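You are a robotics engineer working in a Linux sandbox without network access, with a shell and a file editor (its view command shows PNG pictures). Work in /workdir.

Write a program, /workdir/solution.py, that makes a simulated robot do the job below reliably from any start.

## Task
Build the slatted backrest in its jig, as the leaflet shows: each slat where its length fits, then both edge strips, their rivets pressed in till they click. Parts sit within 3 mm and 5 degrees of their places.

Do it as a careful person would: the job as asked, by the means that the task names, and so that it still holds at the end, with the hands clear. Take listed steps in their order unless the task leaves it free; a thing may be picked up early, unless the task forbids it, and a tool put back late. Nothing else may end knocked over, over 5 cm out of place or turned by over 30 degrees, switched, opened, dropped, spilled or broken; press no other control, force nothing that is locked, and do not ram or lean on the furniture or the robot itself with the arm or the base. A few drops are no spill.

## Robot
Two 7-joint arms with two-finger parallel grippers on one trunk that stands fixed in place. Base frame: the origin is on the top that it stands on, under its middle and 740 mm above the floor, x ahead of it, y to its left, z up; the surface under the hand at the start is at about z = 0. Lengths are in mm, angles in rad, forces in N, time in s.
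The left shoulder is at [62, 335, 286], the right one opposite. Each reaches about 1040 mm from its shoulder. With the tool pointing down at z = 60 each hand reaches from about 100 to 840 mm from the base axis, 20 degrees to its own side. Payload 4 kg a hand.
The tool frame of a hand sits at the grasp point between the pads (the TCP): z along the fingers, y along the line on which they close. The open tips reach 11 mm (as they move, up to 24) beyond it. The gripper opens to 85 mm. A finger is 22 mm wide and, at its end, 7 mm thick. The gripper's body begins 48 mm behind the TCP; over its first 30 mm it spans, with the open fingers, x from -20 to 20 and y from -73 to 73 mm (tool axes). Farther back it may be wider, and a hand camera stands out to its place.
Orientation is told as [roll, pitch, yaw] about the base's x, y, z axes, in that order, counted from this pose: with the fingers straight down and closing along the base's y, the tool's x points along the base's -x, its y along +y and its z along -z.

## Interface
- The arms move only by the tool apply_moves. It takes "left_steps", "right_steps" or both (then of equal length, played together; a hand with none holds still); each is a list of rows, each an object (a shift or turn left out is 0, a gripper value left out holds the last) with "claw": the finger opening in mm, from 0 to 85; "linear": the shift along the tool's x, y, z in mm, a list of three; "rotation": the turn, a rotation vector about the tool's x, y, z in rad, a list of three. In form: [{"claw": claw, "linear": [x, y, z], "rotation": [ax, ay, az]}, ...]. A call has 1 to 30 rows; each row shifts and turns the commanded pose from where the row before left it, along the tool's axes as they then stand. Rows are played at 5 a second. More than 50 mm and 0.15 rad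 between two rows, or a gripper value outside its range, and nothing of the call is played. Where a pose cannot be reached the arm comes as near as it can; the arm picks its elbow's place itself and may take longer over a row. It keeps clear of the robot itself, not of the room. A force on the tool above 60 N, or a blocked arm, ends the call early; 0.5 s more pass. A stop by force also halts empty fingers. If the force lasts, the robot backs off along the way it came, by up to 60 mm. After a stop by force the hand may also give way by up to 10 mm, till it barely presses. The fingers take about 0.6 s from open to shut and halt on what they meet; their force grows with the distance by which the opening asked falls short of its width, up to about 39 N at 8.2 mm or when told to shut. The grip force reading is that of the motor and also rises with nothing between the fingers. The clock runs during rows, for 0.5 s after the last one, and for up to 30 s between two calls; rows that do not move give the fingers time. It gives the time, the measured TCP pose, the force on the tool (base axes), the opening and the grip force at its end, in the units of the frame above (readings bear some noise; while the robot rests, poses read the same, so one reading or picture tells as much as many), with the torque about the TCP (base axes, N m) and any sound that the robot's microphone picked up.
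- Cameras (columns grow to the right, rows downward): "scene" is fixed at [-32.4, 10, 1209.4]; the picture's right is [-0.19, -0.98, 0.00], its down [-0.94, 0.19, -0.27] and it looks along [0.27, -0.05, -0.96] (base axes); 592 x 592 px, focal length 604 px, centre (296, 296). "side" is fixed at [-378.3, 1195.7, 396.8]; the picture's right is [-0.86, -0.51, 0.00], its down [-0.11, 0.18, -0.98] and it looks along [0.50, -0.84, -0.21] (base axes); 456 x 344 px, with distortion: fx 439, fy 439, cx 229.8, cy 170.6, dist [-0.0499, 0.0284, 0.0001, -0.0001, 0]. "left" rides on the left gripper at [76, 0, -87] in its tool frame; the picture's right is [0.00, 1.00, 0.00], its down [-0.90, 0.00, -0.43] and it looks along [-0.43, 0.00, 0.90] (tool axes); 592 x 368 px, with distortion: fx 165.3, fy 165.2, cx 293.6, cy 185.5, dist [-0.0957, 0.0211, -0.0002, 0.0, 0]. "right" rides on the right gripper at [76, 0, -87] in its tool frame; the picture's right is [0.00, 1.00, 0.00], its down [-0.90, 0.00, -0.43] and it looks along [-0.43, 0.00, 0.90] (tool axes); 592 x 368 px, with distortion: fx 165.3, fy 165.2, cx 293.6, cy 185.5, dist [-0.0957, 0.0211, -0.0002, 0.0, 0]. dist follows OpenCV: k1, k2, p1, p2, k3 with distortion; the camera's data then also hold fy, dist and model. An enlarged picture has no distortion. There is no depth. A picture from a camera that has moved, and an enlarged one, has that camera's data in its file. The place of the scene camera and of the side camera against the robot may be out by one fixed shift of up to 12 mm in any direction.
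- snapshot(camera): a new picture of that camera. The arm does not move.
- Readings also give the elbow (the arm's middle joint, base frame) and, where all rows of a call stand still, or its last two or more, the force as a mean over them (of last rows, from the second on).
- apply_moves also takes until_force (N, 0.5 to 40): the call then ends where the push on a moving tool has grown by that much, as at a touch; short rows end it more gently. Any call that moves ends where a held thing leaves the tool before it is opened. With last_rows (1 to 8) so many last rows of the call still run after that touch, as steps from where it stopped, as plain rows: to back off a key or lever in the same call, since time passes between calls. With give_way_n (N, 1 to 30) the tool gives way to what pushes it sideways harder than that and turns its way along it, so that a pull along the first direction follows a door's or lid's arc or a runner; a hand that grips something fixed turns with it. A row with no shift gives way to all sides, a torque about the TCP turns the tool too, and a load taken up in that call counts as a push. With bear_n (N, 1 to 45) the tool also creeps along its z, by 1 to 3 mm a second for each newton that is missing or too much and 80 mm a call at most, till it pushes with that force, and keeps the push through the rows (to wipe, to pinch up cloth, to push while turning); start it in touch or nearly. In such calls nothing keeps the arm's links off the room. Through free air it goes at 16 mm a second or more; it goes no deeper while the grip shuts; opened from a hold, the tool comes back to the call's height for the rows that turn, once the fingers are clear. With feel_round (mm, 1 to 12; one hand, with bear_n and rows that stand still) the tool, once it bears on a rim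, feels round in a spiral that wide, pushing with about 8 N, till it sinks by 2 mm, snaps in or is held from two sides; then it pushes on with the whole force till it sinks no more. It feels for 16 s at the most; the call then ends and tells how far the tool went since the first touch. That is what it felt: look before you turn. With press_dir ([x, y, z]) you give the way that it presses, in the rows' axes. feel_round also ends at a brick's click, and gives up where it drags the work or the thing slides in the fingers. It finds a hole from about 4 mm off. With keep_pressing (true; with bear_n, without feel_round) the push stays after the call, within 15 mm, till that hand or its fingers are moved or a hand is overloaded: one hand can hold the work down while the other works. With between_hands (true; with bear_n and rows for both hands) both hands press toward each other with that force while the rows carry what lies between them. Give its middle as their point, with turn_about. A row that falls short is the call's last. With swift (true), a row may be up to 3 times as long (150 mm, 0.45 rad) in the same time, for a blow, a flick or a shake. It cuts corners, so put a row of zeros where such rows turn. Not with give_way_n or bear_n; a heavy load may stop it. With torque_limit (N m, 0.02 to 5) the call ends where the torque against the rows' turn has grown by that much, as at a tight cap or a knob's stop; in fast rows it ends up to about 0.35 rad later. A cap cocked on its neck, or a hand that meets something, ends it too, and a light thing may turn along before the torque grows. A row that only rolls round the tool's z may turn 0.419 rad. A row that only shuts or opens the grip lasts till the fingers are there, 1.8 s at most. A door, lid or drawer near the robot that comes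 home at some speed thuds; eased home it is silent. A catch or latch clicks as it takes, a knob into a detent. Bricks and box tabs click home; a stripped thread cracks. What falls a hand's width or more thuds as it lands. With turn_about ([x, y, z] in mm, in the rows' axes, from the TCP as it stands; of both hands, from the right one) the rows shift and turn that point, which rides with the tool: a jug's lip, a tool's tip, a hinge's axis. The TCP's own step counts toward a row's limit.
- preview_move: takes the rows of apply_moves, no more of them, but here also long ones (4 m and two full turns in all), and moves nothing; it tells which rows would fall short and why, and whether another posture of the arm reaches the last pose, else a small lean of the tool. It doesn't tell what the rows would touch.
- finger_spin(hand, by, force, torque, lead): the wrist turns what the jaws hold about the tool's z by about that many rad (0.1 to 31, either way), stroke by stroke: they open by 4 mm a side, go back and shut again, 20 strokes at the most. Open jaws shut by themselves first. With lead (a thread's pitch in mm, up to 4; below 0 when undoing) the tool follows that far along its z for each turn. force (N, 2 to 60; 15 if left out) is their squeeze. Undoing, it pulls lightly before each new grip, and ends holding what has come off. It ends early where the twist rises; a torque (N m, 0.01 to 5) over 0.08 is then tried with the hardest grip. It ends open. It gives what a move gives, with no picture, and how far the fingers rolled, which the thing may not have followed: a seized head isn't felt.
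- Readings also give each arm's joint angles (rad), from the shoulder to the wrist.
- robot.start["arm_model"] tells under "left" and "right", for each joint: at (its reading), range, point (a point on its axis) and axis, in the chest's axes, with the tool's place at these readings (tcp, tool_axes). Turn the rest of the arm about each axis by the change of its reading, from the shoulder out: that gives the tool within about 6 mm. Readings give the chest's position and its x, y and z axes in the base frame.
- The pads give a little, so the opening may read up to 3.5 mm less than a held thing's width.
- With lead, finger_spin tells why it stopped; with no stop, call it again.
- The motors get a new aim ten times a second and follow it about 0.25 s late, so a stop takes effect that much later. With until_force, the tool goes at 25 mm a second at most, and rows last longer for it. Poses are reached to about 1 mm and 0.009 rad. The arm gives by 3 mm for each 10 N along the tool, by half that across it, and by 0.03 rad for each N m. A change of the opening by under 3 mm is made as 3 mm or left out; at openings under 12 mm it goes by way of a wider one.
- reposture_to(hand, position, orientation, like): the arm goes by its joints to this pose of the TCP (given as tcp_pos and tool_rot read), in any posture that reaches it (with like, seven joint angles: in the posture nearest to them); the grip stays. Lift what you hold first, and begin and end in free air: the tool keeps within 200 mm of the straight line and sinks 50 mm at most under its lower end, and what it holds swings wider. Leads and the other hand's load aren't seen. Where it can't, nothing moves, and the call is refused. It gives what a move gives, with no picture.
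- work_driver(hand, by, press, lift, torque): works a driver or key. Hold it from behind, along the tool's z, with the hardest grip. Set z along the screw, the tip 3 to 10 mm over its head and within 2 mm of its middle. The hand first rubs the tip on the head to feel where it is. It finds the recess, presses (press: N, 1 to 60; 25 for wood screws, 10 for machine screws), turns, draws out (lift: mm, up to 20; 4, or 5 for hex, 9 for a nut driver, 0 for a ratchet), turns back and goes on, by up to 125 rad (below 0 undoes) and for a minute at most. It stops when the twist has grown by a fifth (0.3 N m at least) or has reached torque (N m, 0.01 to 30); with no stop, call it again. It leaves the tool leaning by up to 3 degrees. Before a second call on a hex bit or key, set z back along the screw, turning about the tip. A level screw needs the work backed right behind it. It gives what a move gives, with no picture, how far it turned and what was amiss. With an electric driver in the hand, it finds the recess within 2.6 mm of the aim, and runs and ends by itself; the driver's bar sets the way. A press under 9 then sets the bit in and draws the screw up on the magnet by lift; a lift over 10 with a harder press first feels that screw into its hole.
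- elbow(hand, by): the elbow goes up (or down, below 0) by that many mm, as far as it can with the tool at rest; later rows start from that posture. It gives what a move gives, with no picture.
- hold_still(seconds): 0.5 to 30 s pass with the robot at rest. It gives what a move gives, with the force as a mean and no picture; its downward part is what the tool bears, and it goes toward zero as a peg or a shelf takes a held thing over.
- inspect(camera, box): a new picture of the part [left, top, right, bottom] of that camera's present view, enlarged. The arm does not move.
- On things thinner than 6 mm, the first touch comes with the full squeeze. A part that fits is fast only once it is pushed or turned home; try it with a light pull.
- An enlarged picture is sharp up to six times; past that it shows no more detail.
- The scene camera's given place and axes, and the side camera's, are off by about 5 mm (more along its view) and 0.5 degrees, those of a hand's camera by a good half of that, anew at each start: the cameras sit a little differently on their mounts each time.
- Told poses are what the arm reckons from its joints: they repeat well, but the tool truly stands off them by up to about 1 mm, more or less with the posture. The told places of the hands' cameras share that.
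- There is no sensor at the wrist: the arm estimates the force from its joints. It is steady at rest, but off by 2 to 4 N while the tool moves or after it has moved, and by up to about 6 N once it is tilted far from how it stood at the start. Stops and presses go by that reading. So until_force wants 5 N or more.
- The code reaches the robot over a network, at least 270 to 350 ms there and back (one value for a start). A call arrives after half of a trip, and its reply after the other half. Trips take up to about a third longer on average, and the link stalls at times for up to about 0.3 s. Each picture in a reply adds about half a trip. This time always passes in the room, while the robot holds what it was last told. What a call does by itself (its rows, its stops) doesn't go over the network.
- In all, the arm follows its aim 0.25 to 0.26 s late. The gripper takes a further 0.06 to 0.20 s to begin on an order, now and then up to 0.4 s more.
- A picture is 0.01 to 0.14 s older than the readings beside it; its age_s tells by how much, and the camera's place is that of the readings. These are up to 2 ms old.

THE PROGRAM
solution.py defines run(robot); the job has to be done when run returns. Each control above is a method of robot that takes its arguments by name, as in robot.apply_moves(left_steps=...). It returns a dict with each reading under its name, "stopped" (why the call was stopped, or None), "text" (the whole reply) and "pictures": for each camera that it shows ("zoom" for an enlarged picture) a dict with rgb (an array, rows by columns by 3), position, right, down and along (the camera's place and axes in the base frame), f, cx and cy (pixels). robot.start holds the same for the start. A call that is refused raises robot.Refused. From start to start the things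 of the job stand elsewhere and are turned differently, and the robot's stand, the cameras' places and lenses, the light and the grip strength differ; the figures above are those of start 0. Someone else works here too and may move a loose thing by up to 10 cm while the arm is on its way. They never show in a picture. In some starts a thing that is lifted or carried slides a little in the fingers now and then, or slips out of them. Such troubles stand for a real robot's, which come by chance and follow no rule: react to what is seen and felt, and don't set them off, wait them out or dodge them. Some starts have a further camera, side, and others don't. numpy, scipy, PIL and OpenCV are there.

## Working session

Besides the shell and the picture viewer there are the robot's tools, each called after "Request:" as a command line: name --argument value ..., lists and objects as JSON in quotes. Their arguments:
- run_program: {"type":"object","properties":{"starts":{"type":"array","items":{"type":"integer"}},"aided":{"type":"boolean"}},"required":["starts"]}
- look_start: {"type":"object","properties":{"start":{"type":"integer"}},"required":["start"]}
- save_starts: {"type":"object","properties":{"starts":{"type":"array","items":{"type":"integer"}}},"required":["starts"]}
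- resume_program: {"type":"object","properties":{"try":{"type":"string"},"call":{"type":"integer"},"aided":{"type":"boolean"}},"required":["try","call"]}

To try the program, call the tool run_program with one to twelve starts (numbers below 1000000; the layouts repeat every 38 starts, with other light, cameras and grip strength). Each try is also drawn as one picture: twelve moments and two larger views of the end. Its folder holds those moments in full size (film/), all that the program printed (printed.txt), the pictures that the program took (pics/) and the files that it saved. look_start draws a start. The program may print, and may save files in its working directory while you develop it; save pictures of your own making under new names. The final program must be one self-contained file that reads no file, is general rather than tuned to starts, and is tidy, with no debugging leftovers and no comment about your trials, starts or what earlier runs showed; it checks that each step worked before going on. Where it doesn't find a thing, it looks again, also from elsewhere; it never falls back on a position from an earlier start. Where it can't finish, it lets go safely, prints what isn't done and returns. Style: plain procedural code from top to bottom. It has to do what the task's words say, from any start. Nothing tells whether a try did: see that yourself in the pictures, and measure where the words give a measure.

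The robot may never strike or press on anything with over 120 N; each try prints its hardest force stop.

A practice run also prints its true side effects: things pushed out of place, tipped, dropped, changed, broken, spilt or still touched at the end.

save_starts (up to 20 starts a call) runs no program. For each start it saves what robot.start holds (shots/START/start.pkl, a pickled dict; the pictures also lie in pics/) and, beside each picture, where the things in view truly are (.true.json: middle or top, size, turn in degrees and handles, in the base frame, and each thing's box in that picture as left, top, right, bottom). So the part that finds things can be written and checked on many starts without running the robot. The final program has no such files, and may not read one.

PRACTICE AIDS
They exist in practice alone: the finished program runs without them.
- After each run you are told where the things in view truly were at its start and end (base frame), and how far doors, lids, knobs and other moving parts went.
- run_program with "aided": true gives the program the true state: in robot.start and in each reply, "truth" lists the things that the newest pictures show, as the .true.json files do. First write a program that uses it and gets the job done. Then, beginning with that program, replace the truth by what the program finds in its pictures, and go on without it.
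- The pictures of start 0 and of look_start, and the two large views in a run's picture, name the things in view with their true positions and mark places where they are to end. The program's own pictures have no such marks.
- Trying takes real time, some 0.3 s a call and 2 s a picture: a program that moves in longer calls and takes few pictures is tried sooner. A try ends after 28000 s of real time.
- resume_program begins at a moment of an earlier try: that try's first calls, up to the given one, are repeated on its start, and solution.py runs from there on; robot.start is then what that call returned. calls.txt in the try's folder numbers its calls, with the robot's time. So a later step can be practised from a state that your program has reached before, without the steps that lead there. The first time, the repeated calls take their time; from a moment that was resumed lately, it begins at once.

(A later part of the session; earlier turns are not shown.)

Request:
run_program --starts '[80,82,88,53,55,56,57,58,59,60,61,62]'

```text
start 80: the program ran to its end; ended at 1349 s after 737 calls; force stops 0; side effects: none; picture: runs/042_start80/film.png
truly, at the start (base frame, mm): back slat middle [376.0, 205.0, 14.0], turned 0.0 degrees; back slat middle [406.0, 253.0, 14.0], turned -1.0 degrees; back slat middle [345.0, 301.0, 14.0], turned -4.0 degrees; back slat middle [388.0, 363.0, 14.0], turned -5.0 degrees; back slat middle [337.0, -293.0, 14.0], turned 1.0 degrees; back slat middle [286.0, -337.0, 14.0], turned -177.0 degrees; back slat middle [376.0, -419.0, 14.0], turned -3.0 degrees; edge strip middle [187.0, 435.0, 4.0], turned 102.0 degrees; edge strip middle [392.0, -474.0, 4.0], turned -91.0 degrees; push rivet middle [140.0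, -11.0, 8.0], turned -165.0 degrees; push rivet middle [275.0, -215.0, 6.0], turned -84.0 degrees; push rivet middle [162.0, -110.0, 8.0], turned -150.0 degrees; push rivet middle [482.0, -260.0, 8.0], turned -117.0 degrees; leaflet middle [635.0, -5.0, 133.0], turned -92.0 degrees; backrest frame middle [361.0, -15.0, 19.0], turned -90.0 degrees
truly, at the end (base frame, mm): back slat middle [362.0, -15.0, 30.0], turned 90.0 degrees; back slat middle [278.0, -16.0, 30.0], turned -90.0 degrees; back slat middle [418.0, -16.0, 30.0], turned -90.0 degrees; back slat middle [334.0, -16.0, 30.0], turned -90.0 degrees; back slat middle [446.0, -16.0, 30.0], turned 90.0 degrees; back slat middle [306.0, -15.0, 30.0], turned -90.0 degrees; back slat middle [390.0, -16.0, 30.0], turned -90.0 degrees; edge strip middle [362.0, 109.0, 28.0], turned 80.0 degrees; edge strip middle [362.0, -141.0, 28.0], turned -80.0 degrees; push rivet middle [251.0, -159.0, 28.0], turned 111.0 degrees; push rivet middle [473.0, 91.0, 28.0], turned -48.0 degrees; push rivet middle [251.0, 128.0, 28.0], turned -37.0 degrees; push rivet middle [473.0, -122.0, 28.0], turned 83.0 degrees; backrest frame middle [362.0, -16.0, 19.0], turned -90.0 degrees; arm pad middle [326.0, 520.0, 14.0], turned -90.0 degrees; cross screwdriver middle [500.0, 627.0, 101.0], turned -90.0 degrees
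truly, parts that move: way bar (green end pushed in: it drives in; red: o slides from -5 (shut) to 5 (open) mm: 5 at the start, 5 to 5 on the way, 5 at the end
The backrest is built.
events slat 3: slipped; strip 1: does not lie in its seat; rivet 2: slipped; rivet 2: slipped; rivet 2: does not lie where it was seen clicks 4 1520 s real 104 cpu

start 82: the program ran to its end; ended at 1241 s after 752 calls; force stops 0; side effects: none; picture: runs/042_start82/film.png
truly, at the start (base frame, mm): back slat middle [309.0, 205.0, 14.0], turned -1.0 degrees; back slat middle [404.0, 268.0, 14.0], turned -1.0 degrees; back slat middle [323.0, 335.0, 14.0], turned -2.0 degrees; back slat middle [277.0, 384.0, 14.0], turned 0.0 degrees; back slat middle [430.0, -280.0, 14.0], turned 176.0 degrees; back slat middle [394.0, -347.0, 14.0], turned 0.0 degrees; back slat middle [276.0, -400.0, 14.0], turned -2.0 degrees; edge strip middle [221.0, 451.0, 4.0], turned -91.0 degrees; edge strip middle [345.0, -452.0, 4.0], turned -91.0 degrees; push rivet middle [82.0, -136.0, 8.0], turned -125.0 degrees; push rivet middle [192.0, -106.0, 8.0], turned 160.0 degrees; push rivet middle [186.0, -346.0, 8.0], turned -11.0 degrees; push rivet middle [249.0, -563.0, 8.0], turned -135.0 degrees; leaflet middle [626.0, 20.0, 133.0], turned -89.0 degrees; backrest frame middle [361.0, -15.0, 19.0], turned -90.0 degrees
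truly, at the end (base frame, mm): back slat middle [361.0, -15.0, 30.0], turned -90.0 degrees; back slat middle [277.0, -16.0, 30.0], turned -90.0 degrees; back slat middle [417.0, -15.0, 30.0], turned -90.0 degrees; back slat middle [333.0, -16.0, 30.0], turned -90.0 degrees; back slat middle [445.0, -15.0, 30.0], turned 90.0 degrees; back slat middle [305.0, -15.0, 30.0], turned -90.0 degrees; back slat middle [389.0, -15.0, 30.0], turned -90.0 degrees; edge strip middle [360.0, 110.0, 28.0], turned -99.0 degrees; edge strip middle [361.0, -141.0, 28.0], turned -80.0 degrees; push rivet middle [471.0, 91.0, 28.0], turned 135.0 degrees; push rivet middle [472.0, -121.0, 28.0], turned -80.0 degrees; push rivet middle [250.0, -160.0, 28.0], turned 178.0 degrees; push rivet middle [249.0, 128.0, 28.0], turned -110.0 degrees; backrest frame middle [361.0, -15.0, 19.0], turned -90.0 degrees; arm pad middle [326.0, 520.0, 14.0], turned -90.0 degrees; cross screwdriver middle [500.0, 627.0, 101.0], turned -90.0 degrees
The backrest is built.
events rivet 4: the rivet does not go into its ; press rivet 3: the rivet did not click; press rivet 3: the rivet did not click clicks 4 1675 s real 85 cpu

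start 88: the program ran to its end; ended at 1193 s after 671 calls; force stops 0; side effects: none; picture: runs/042_start88/film.png
truly, at the start (base frame, mm): back slat middle [335.0, 117.0, 14.0], turned -1.0 degrees; back slat middle [358.0, 161.0, 14.0], turned -1.0 degrees; back slat middle [369.0, 205.0, 14.0], turned -2.0 degrees; back slat middle [233.0, 260.0, 14.0], turned -4.0 degrees; back slat middle [378.0, -402.0, 14.0], turned -3.0 degrees; back slat middle [456.0, -449.0, 14.0], turned 0.0 degrees; back slat middle [431.0, -496.0, 14.0], turned -3.0 degrees; edge strip middle [245.0, 337.0, 4.0], turned 86.0 degrees; edge strip middle [166.0, -556.0, 4.0], turned 77.0 degrees; push rivet middle [367.0, -305.0, 10.0], turned -87.0 degrees; push rivet middle [446.0, -309.0, 8.0], turned -92.0 degrees; push rivet middle [396.0, -590.0, 8.0], turned 18.0 degrees; push rivet middle [478.0, -346.0, 8.0], turned -125.0 degrees; leaflet middle [658.0, -206.0, 133.0], turned -93.0 degrees; backrest frame middle [361.0, -115.0, 19.0], turned -90.0 degrees
truly, at the end (base frame, mm): back slat middle [362.0, -116.0, 30.0], turned 90.0 degrees; back slat middle [278.0, -116.0, 30.0], turned -90.0 degrees; back slat middle [418.0, -116.0, 30.0], turned -90.0 degrees; back slat middle [334.0, -116.0, 30.0], turned -90.0 degrees; back slat middle [446.0, -116.0, 30.0], turned -90.0 degrees; back slat middle [306.0, -116.0, 30.0], turned 90.0 degrees; back slat middle [390.0, -116.0, 30.0], turned -90.0 degrees; edge strip middle [362.0, 9.0, 28.0], turned -100.0 degrees; edge strip middle [362.0, -241.0, 28.0], turned 100.0 degrees; push rivet middle [473.0, -10.0, 28.0], turned -83.0 degrees; push rivet middle [473.0, -222.0, 28.0], turned 79.0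 degrees; push rivet middle [251.0, 28.0, 28.0], turned -127.0 degrees; push rivet middle [251.0, -260.0, 28.0], turned 92.0 degrees; backrest frame middle [362.0, -116.0, 19.0], turned -90.0 degrees; arm pad middle [326.0, 420.0, 14.0], turned -90.0 degrees
truly, parts that move: way bar (green end pushed in: it drives in; red: o slides from -5 (shut) to 5 (open) mm: 5 at the start, 5 to 5 on the way, 5 at the end
The backrest is built.
events  clicks 4 1353 s real 73 cpu

start 53: the program ran to its end; ended at 1017 s after 605 calls; force stops 0; side effects: none; picture: runs/042_start53/film.png
truly, at the start (base frame, mm): back slat middle [323.0, 107.0, 14.0], turned -2.0 degrees; back slat middle [266.0, 161.0, 14.0], turned -5.0 degrees; back slat middle [288.0, 222.0, 14.0], turned -4.0 degrees; back slat middle [398.0, 291.0, 14.0], turned 1.0 degrees; back slat middle [360.0, -391.0, 14.0], turned 1.0 degrees; back slat middle [356.0, -440.0, 14.0], turned 0.0 degrees; back slat middle [257.0, -603.0, 14.0], turned 16.0 degrees; edge strip middle [450.0, 341.0, 4.0], turned -86.0 degrees; edge strip middle [208.0, -495.0, 4.0], turned 84.0 degrees; push rivet middle [513.0, -345.0, 8.0], turned -19.0 degrees; push rivet middle [181.0, -405.0, 8.0], turned -153.0 degrees; push rivet middle [490.0, -500.0, 8.0], turned -54.0 degrees; push rivet middle [437.0, -494.0, 8.0], turned 29.0 degrees; backrest frame middle [361.0, -115.0, 19.0], turned -90.0 degrees; leaflet middle [642.0, -137.0, 133.0], turned -91.0 degrees
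truly, at the end (base frame, mm): back slat middle [362.0, -114.0, 30.0], turned -90.0 degrees; back slat middle [278.0, -115.0, 30.0], turned -90.0 degrees; back slat middle [418.0, -114.0, 30.0], turned -90.0 degrees; back slat middle [334.0, -114.0, 30.0], turned -90.0 degrees; back slat middle [446.0, -114.0, 30.0], turned 90.0 degrees; back slat middle [306.0, -115.0, 30.0], turned 90.0 degrees; back slat middle [390.0, -114.0, 30.0], turned 90.0 degrees; edge strip middle [362.0, 10.0, 28.0], turned -100.0 degrees; edge strip middle [362.0, -240.0, 28.0], turned 100.0 degrees; push rivet middle [473.0, -221.0, 28.0], turned -86.0 degrees; push rivet middle [251.0, -258.0, 28.0], turned 64.0 degrees; push rivet middle [251.0, 29.0, 28.0], turned -145.0 degrees; push rivet middle [473.0, -8.0, 28.0], turned 68.0 degrees; backrest frame middle [362.0, -115.0, 19.0], turned -90.0 degrees; arm pad middle [326.0, 420.0, 14.0], turned -90.0 degrees; leaflet middle [642.0, -137.0, 133.0], turned -91.0 degrees
The backrest is built.
events slat 4: slipped; rivet 1: the rivet does not stand in its clicks 4 1236 s real 63 cpu

start 55: the program ran to its end; ended at 1074 s after 604 calls; force stops 0; side effects: none; picture: runs/042_start55/film.png
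truly, at the start (base frame, mm): back slat middle [353.0, 196.0, 14.0], turned 0.0 degrees; back slat middle [316.0, 260.0, 14.0], turned 1.0 degrees; back slat middle [338.0, 300.0, 14.0], turned -1.0 degrees; back slat middle [339.0, 353.0, 14.0], turned 1.0 degrees; back slat middle [359.0, -291.0, 14.0], turned 0.0 degrees; back slat middle [338.0, -336.0, 14.0], turned 3.0 degrees; back slat middle [402.0, -398.0, 14.0], turned 0.0 degrees; edge strip middle [396.0, 425.0, 4.0], turned -85.0 degrees; edge strip middle [350.0, -482.0, 4.0], turned -104.0 degrees; push rivet middle [511.0, -268.0, 8.0], turned -94.0 degrees; push rivet middle [162.0, -69.0, 8.0], turned -178.0 degrees; push rivet middle [206.0, -155.0, 10.0], turned 168.0 degrees; push rivet middle [207.0, -14.0, 11.0], turned -172.0 degrees; leaflet middle [634.0, -21.0, 133.0], turned -90.0 degrees; backrest frame middle [361.0, -15.0, 19.0], turned -90.0 degrees
truly, at the end (base frame, mm): back slat middle [362.0, -15.0, 30.0], turned 90.0 degrees; back slat middle [278.0, -14.0, 30.0], turned 90.0 degrees; back slat middle [418.0, -15.0, 30.0], turned -90.0 degrees; back slat middle [334.0, -15.0, 30.0], turned 90.0 degrees; back slat middle [446.0, -15.0, 30.0], turned 90.0 degrees; back slat middle [306.0, -15.0, 30.0], turned 90.0 degrees; back slat middle [390.0, -15.0, 30.0], turned 90.0 degrees; edge strip middle [362.0, 110.0, 28.0], turned -100.0 degrees; edge strip middle [361.0, -140.0, 28.0], turned -80.0 degrees; push rivet middle [472.0, -121.0, 28.0], turned 87.0 degrees; push rivet middle [251.0, 129.0, 28.0], turned -170.0 degrees; push rivet middle [250.0, -159.0, 28.0], turned 147.0 degrees; push rivet middle [473.0, 91.0, 28.0], turned -89.0 degrees; backrest frame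 middle [362.0, -15.0, 19.0], turned -90.0 degrees; arm pad middle [326.0, 520.0, 14.0], turned -90.0 degrees; cross screwdriver middle [500.0, 628.0, 101.0], turned -90.0 degrees
The backrest is built.
events  clicks 4 1310 s real 66 cpu

start 56: the program ran to its end; ended at 1150 s after 665 calls; force stops 0; side effects: none; picture: runs/042_start56/film.png
truly, at the start (base frame, mm): back slat middle [299.0, 214.0, 14.0], turned 3.0 degrees; back slat middle [356.0, 260.0, 14.0], turned 0.0 degrees; back slat middle [268.0, 423.0, 14.0], turned 179.0 degrees; back slat middle [312.0, 375.0, 14.0], turned 4.0 degrees; back slat middle [359.0, -288.0, 14.0], turned -5.0 degrees; back slat middle [392.0, -337.0, 14.0], turned -1.0 degrees; back slat middle [284.0, -381.0, 14.0], turned -178.0 degrees; edge strip middle [387.0, 316.0, 4.0], turned -89.0 degrees; edge strip middle [379.0, -493.0, 4.0], turned 69.0 degrees; push rivet middle [182.0, 6.0, 8.0], turned 156.0 degrees; push rivet middle [155.0, -82.0, 8.0], turned 98.0 degrees; push rivet middle [187.0, -147.0, 8.0], turned 174.0 degrees; push rivet middle [217.0, -228.0, 6.0], turned 107.0 degrees; backrest frame middle [361.0, -15.0, 19.0], turned -90.0 degrees; leaflet middle [654.0, 66.0, 133.0], turned -85.0 degrees
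truly, at the end (base frame, mm): back slat middle [362.0, -15.0, 30.0], turned 90.0 degrees; back slat middle [278.0, -15.0, 30.0], turned -90.0 degrees; back slat middle [418.0, -15.0, 30.0], turned 90.0 degrees; back slat middle [334.0, -15.0, 30.0], turned 90.0 degrees; back slat middle [446.0, -15.0, 30.0], turned -90.0 degrees; back slat middle [306.0, -15.0, 30.0], turned -90.0 degrees; back slat middle [390.0, -15.0, 30.0], turned -90.0 degrees; edge strip middle [362.0, 110.0, 28.0], turned -100.0 degrees; edge strip middle [361.0, -140.0, 28.0], turned 100.0 degrees; push rivet middle [251.0, -159.0, 28.0], turned 90.0 degrees; push rivet middle [473.0, 91.0, 28.0], turned -67.0 degrees; push rivet middle [251.0, 129.0, 28.0], turned -12.0 degrees; push rivet middle [473.0, -121.0, 28.0], turned 67.0 degrees; backrest frame middle [362.0, -15.0, 19.0], turned -90.0 degrees; arm pad middle [326.0, 520.0, 14.0], turned -90.0 degrees; cross screwdriver middle [500.0, 627.0, 101.0], turned -90.0 degrees
The backrest is built.
events slat 2: slipped; rivet 2: slipped; rivet 2: no free route clicks 4 1339 s real 79 cpu

start 57: the program ran to its end; ended at 1334 s after 737 calls; force stops 1, the hardest at 60 N; side effects: none; picture: runs/042_start57/film.png
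truly, at the start (base frame, mm): back slat middle [379.0, 214.0, 14.0], turned 0.0 degrees; back slat middle [234.0, 258.0, 14.0], turned 1.0 degrees; back slat middle [416.0, 332.0, 14.0], turned -1.0 degrees; back slat middle [306.0, 382.0, 14.0], turned -1.0 degrees; back slat middle [356.0, -290.0, 14.0], turned 0.0 degrees; back slat middle [342.0, -337.0, 14.0], turned 3.0 degrees; back slat middle [359.0, -391.0, 14.0], turned 0.0 degrees; edge strip middle [404.0, 429.0, 4.0], turned 93.0 degrees; edge strip middle [341.0, -440.0, 4.0], turned -90.0 degrees; push rivet middle [487.0, -230.0, 8.0], turned -11.0 degrees; push rivet middle [441.0, -231.0, 8.0], turned 15.0 degrees; push rivet middle [343.0, -505.0, 8.0], turned -175.0 degrees; push rivet middle [187.0, -236.0, 8.0], turned -158.0 degrees; backrest frame middle [361.0, -15.0, 19.0], turned -90.0 degrees; leaflet middle [628.0, -128.0, 133.0], turned -95.0 degrees
truly, at the end (base frame, mm): back slat middle [362.0, -14.0, 30.0], turned -90.0 degrees; back slat middle [278.0, -14.0, 30.0], turned 90.0 degrees; back slat middle [418.0, -14.0, 30.0], turned -90.0 degrees; back slat middle [334.0, -15.0, 30.0], turned -90.0 degrees; back slat middle [446.0, -15.0, 30.0], turned 90.0 degrees; back slat middle [306.0, -14.0, 30.0], turned 90.0 degrees; back slat middle [390.0, -15.0, 30.0], turned 90.0 degrees; edge strip middle [362.0, 111.0, 28.0], turned 80.0 degrees; edge strip middle [362.0, -139.0, 28.0], turned -80.0 degrees; push rivet middle [250.0, -158.0, 28.0], turned 115.0 degrees; push rivet middle [473.0, -121.0, 28.0], turned 80.0 degrees; push rivet middle [473.0, 91.0, 28.0], turned 25.0 degrees; push rivet middle [251.0, 129.0, 28.0], turned -157.0 degrees; backrest frame middle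 [362.0, -15.0, 19.0], turned -90.0 degrees; arm pad middle [326.0, 520.0, 14.0], turned -90.0 degrees; cross screwdriver middle [500.0, 627.0, 101.0], turned -90.0 degrees
truly, parts that move: way bar (green end pushed in: it drives in; red: o slides from -5 (shut) to 5 (open) mm: 5 at the start, 5 to 5 on the way, 5 at the end
The backrest is built.
events slat 3: slipped; rivet 3: the rivet does not stand in its clicks 4 1440 s real 96 cpu

start 58: the program ran to its end; ended at 1187 s after 668 calls; force stops 0; side effects: none; picture: runs/042_start58/film.png
truly, at the start (base frame, mm): back slat middle [251.0, 220.0, 14.0], turned 3.0 degrees; back slat middle [298.0, 269.0, 14.0], turned 0.0 degrees; back slat middle [367.0, 308.0, 14.0], turned 0.0 degrees; back slat middle [436.0, 349.0, 14.0], turned 0.0 degrees; back slat middle [356.0, -290.0, 14.0], turned 0.0 degrees; back slat middle [278.0, -337.0, 14.0], turned -5.0 degrees; back slat middle [356.0, -390.0, 14.0], turned 0.0 degrees; edge strip middle [317.0, 443.0, 4.0], turned -96.0 degrees; edge strip middle [335.0, -490.0, 4.0], turned -116.0 degrees; push rivet middle [166.0, -83.0, 8.0], turned 179.0 degrees; push rivet middle [495.0, -268.0, 8.0], turned 17.0 degrees; push rivet middle [144.0, -265.0, 8.0], turned -142.0 degrees; push rivet middle [169.0, -209.0, 8.0], turned -71.0 degrees; leaflet middle [634.0, 110.0, 133.0], turned -88.0 degrees; backrest frame middle [361.0, -15.0, 19.0], turned -90.0 degrees; arm pad middle [326.0, 520.0, 14.0], turned -90.0 degrees
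truly, at the end (base frame, mm): back slat middle [362.0, -16.0, 30.0], turned 90.0 degrees; back slat middle [277.0, -16.0, 30.0], turned -90.0 degrees; back slat middle [418.0, -16.0, 30.0], turned -90.0 degrees; back slat middle [333.0, -16.0, 30.0], turned -90.0 degrees; back slat middle [445.0, -16.0, 30.0], turned -90.0 degrees; back slat middle [305.0, -16.0, 30.0], turned 90.0 degrees; back slat middle [390.0, -16.0, 30.0], turned -90.0 degrees; edge strip middle [361.0, 109.0, 28.0], turned -99.0 degrees; edge strip middle [361.0, -141.0, 28.0], turned -81.0 degrees; push rivet middle [472.0, 90.0, 28.0], turned -51.0 degrees; push rivet middle [472.0, -122.0, 28.0], turned 82.0 degrees; push rivet middle [250.0, 128.0, 28.0], turned -155.0 degrees; push rivet middle [250.0, -160.0, 28.0], turned 66.0 degrees; backrest frame middle [361.0, -16.0, 19.0], turned -90.0 degrees; arm pad middle [326.0, 520.0, 14.0], turned -90.0 degrees; cross screwdriver middle [500.0, 627.0, 101.0], turned -90.0 degrees
The backrest is built.
events  clicks 4 1505 s real 64 cpu

start 59: the program ran to its end; ended at 1482 s after 862 calls; force stops 0; side effects: none; picture: runs/042_start59/film.png
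truly, at the start (base frame, mm): back slat middle [246.0, 153.0, 14.0], turned 1.0 degrees; back slat middle [298.0, 214.0, 14.0], turned 0.0 degrees; back slat middle [265.0, 252.0, 14.0], turned 0.0 degrees; back slat middle [310.0, 315.0, 14.0], turned -5.0 degrees; back slat middle [295.0, -333.0, 14.0], turned -1.0 degrees; back slat middle [257.0, -385.0, 14.0], turned 0.0 degrees; back slat middle [306.0, -456.0, 14.0], turned 2.0 degrees; edge strip middle [238.0, 378.0, 4.0], turned -85.0 degrees; edge strip middle [272.0, -579.0, 4.0], turned 121.0 degrees; push rivet middle [108.0, -197.0, 8.0], turned -53.0 degrees; push rivet middle [29.0, -176.0, 8.0], turned -86.0 degrees; push rivet middle [381.0, -268.0, 8.0], turned -38.0 degrees; push rivet middle [141.0, -267.0, 8.0], turned -98.0 degrees; leaflet middle [603.0, -138.0, 133.0], turned -91.0 degrees; backrest frame middle [311.0, -65.0, 19.0], turned -90.0 degrees
truly, at the end (base frame, mm): back slat middle [312.0, -64.0, 30.0], turned 90.0 degrees; back slat middle [228.0, -65.0, 30.0], turned 90.0 degrees; back slat middle [368.0, -64.0, 30.0], turned 90.0 degrees; back slat middle [284.0, -65.0, 30.0], turned -90.0 degrees; back slat middle [396.0, -65.0, 30.0], turned -90.0 degrees; back slat middle [256.0, -65.0, 30.0], turned 90.0 degrees; back slat middle [340.0, -65.0, 30.0], turned 90.0 degrees; edge strip middle [312.0, 60.0, 28.0], turned -100.0 degrees; edge strip middle [311.0, -190.0, 28.0], turned 100.0 degrees; push rivet middle [201.0, -209.0, 28.0], turned 100.0 degrees; push rivet middle [201.0, 79.0, 28.0], turned -10.0 degrees; push rivet middle [423.0, -171.0, 28.0], turned 88.0 degrees; push rivet middle [423.0, 41.0, 28.0], turned -63.0 degrees; backrest frame middle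 [312.0, -65.0, 19.0], turned -90.0 degrees; arm pad middle [276.0, 470.0, 14.0], turned -90.0 degrees
truly, parts that move: way bar (green end pushed in: it drives in; red: o slides from -5 (shut) to 5 (open) mm: 5 at the start, 5 to 5 on the way, 5 at the end
The backrest is built.
events slat 1: slipped; slat 3: slipped; strip 2: does not lie in its seat; rivet 4: slipped clicks 4 1649 s real 104 cpu

start 60: the program ran to its end; ended at 1248 s after 693 calls; force stops 0; side effects: none; picture: runs/042_start60/film.png
truly, at the start (base frame, mm): back slat middle [303.0, 214.0, 14.0], turned -6.0 degrees; back slat middle [277.0, 268.0, 14.0], turned 0.0 degrees; back slat middle [405.0, 317.0, 14.0], turned 1.0 degrees; back slat middle [389.0, 367.0, 14.0], turned 3.0 degrees; back slat middle [356.0, -290.0, 14.0], turned 0.0 degrees; back slat middle [427.0, -327.0, 14.0], turned -1.0 degrees; back slat middle [350.0, -405.0, 14.0], turned -1.0 degrees; edge strip middle [254.0, 439.0, 4.0], turned -93.0 degrees; edge strip middle [376.0, -486.0, 4.0], turned 80.0 degrees; push rivet middle [156.0, 34.0, 8.0], turned -103.0 degrees; push rivet middle [86.0, -73.0, 8.0], turned 132.0 degrees; push rivet middle [335.0, -215.0, 8.0], turned -110.0 degrees; push rivet middle [445.0, -206.0, 10.0], turned -104.0 degrees; backrest frame middle [361.0, -15.0, 19.0], turned -90.0 degrees; leaflet middle [658.0, -34.0, 133.0], turned -90.0 degrees
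truly, at the end (base frame, mm): back slat middle [362.0, -16.0, 30.0], turned -90.0 degrees; back slat middle [278.0, -15.0, 30.0], turned -90.0 degrees; back slat middle [418.0, -16.0, 30.0], turned 90.0 degrees; back slat middle [334.0, -16.0, 30.0], turned 90.0 degrees; back slat middle [446.0, -15.0, 30.0], turned 90.0 degrees; back slat middle [306.0, -15.0, 30.0], turned -90.0 degrees; back slat middle [390.0, -15.0, 30.0], turned -90.0 degrees; edge strip middle [362.0, 110.0, 28.0], turned 80.0 degrees; edge strip middle [362.0, -141.0, 28.0], turned 100.0 degrees; push rivet middle [251.0, -159.0, 28.0], turned 175.0 degrees; push rivet middle [251.0, 129.0, 28.0], turned -166.0 degrees; push rivet middle [473.0, -121.0, 28.0], turned 101.0 degrees; push rivet middle [473.0, 91.0, 28.0], turned -87.0 degrees; backrest frame middle [362.0, -15.0, 19.0], turned -90.0 degrees; arm pad middle [326.0, 520.0, 14.0], turned -90.0 degrees; cross screwdriver middle [500.0, 627.0, 101.0], turned -90.0 degrees
The backrest is built.
events rivet 4: slipped clicks 4 1354 s real 88 cpu

start 61: the program ran to its end; ended at 1135 s after 659 calls; force stops 0; side effects: none; picture: runs/042_start61/film.png
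truly, at the start (base frame, mm): back slat middle [285.0, 214.0, 14.0], turned 4.0 degrees; back slat middle [409.0, 270.0, 14.0], turned 1.0 degrees; back slat middle [301.0, 329.0, 14.0], turned 7.0 degrees; back slat middle [382.0, 398.0, 14.0], turned 5.0 degrees; back slat middle [356.0, -290.0, 14.0], turned 0.0 degrees; back slat middle [281.0, -331.0, 14.0], turned -2.0 degrees; back slat middle [260.0, -391.0, 14.0], turned -178.0 degrees; edge strip middle [307.0, 453.0, 4.0], turned -92.0 degrees; edge strip middle [341.0, -435.0, 4.0], turned -89.0 degrees; push rivet middle [316.0, -217.0, 8.0], turned -87.0 degrees; push rivet middle [210.0, -519.0, 8.0], turned -24.0 degrees; push rivet middle [181.0, -250.0, 8.0], turned -53.0 degrees; push rivet middle [160.0, -178.0, 8.0], turned -105.0 degrees; leaflet middle [641.0, 13.0, 133.0], turned -85.0 degrees; backrest frame middle [361.0, -15.0, 19.0], turned -90.0 degrees
truly, at the end (base frame, mm): back slat middle [362.0, -16.0, 30.0], turned 90.0 degrees; back slat middle [278.0, -16.0, 30.0], turned -90.0 degrees; back slat middle [418.0, -16.0, 30.0], turned 90.0 degrees; back slat middle [334.0, -16.0, 30.0], turned 90.0 degrees; back slat middle [446.0, -16.0, 30.0], turned 90.0 degrees; back slat middle [306.0, -16.0, 30.0], turned 90.0 degrees; back slat middle [390.0, -16.0, 30.0], turned -90.0 degrees; edge strip middle [362.0, 110.0, 28.0], turned -99.0 degrees; edge strip middle [361.0, -141.0, 28.0], turned -80.0 degrees; push rivet middle [473.0, -122.0, 28.0], turned -47.0 degrees; push rivet middle [250.0, 128.0, 28.0], turned -125.0 degrees; push rivet middle [251.0, -160.0, 28.0], turned 171.0 degrees; push rivet middle [472.0, 91.0, 28.0], turned -85.0 degrees; backrest frame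 middle [361.0, -16.0, 19.0], turned -90.0 degrees; arm pad middle [326.0, 520.0, 14.0], turned -90.0 degrees; cross screwdriver middle [500.0, 627.0, 101.0], turned -90.0 degrees
truly, parts that move: way bar (green end pushed in: it drives in; red: o slides from -5 (shut) to 5 (open) mm: 5 at the start, 5 to 5 on the way, 5 at the end
The backrest is built.
events rivet 1: the rivet does not stand in its clicks 4 1249 s real 78 cpu

start 62: the program ran to its end; ended at 1632 s after 891 calls; force stops 0; side effects: none; picture: runs/042_start62/film.png
truly, at the start (base frame, mm): back slat middle [394.0, 205.0, 14.0], turned -6.0 degrees; back slat middle [356.0, 260.0, 14.0], turned 0.0 degrees; back slat middle [356.0, 310.0, 14.0], turned 0.0 degrees; back slat middle [321.0, 348.0, 14.0], turned 0.0 degrees; back slat middle [377.0, -291.0, 14.0], turned 0.0 degrees; back slat middle [354.0, -328.0, 14.0], turned 0.0 degrees; back slat middle [344.0, -368.0, 14.0], turned -2.0 degrees; edge strip middle [234.0, 424.0, 4.0], turned -81.0 degrees; edge strip middle [360.0, -435.0, 4.0], turned -89.0 degrees; push rivet middle [443.0, -230.0, 6.0], turned -45.0 degrees; push rivet middle [166.0, -77.0, 8.0], turned -120.0 degrees; push rivet middle [484.0, -486.0, 8.0], turned -148.0 degrees; push rivet middle [154.0, -177.0, 8.0], turned -104.0 degrees; leaflet middle [651.0, -16.0, 133.0], turned -94.0 degrees; backrest frame middle [361.0, -15.0, 19.0], turned -90.0 degrees
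truly, at the end (base frame, mm): back slat middle [362.0, -15.0, 30.0], turned -90.0 degrees; back slat middle [277.0, -15.0, 30.0], turned -90.0 degrees; back slat middle [418.0, -15.0, 30.0], turned 90.0 degrees; back slat middle [334.0, -15.0, 30.0], turned 90.0 degrees; back slat middle [446.0, -15.0, 30.0], turned -90.0 degrees; back slat middle [306.0, -15.0, 30.0], turned 90.0 degrees; back slat middle [390.0, -15.0, 30.0], turned -90.0 degrees; edge strip middle [360.0, 111.0, 28.0], turned -100.0 degrees; edge strip middle [362.0, -139.0, 28.0], turned -80.0 degrees; push rivet middle [473.0, -121.0, 30.0], turned 62.0 degrees; push rivet middle [251.0, -158.0, 30.0], turned 133.0 degrees; push rivet middle [615.0, 279.0, 6.0], turned -17.0 degrees; push rivet middle [472.0, 92.0, 36.0], turned -92.0 degrees; cross screwdriver middle [500.0, 627.0, 101.0], turned -90.0 degrees; leaflet middle [651.0, -16.0, 133.0], turned -94.0 degrees; arm pad middle [326.0, 520.0, 14.0], turned -90.0 degrees
ABORTED
events rivet 2: does not lie where it was seen; rivet 3: does not lie where it was seen; rivet 3: does not lie where it was seen; rivet 4: does not lie where it was seen; rivet 4: the rivet does not go into its ; rivet 4: the rivet does not go into its ; rivet 4: the rivet does not go into its ; rivet 4: the rivet does not go into its ; rivet 4: does not lie where it was seen; rivet 4: the rivet does not go into its  clicks 0 1760 s real 100 cpu
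```

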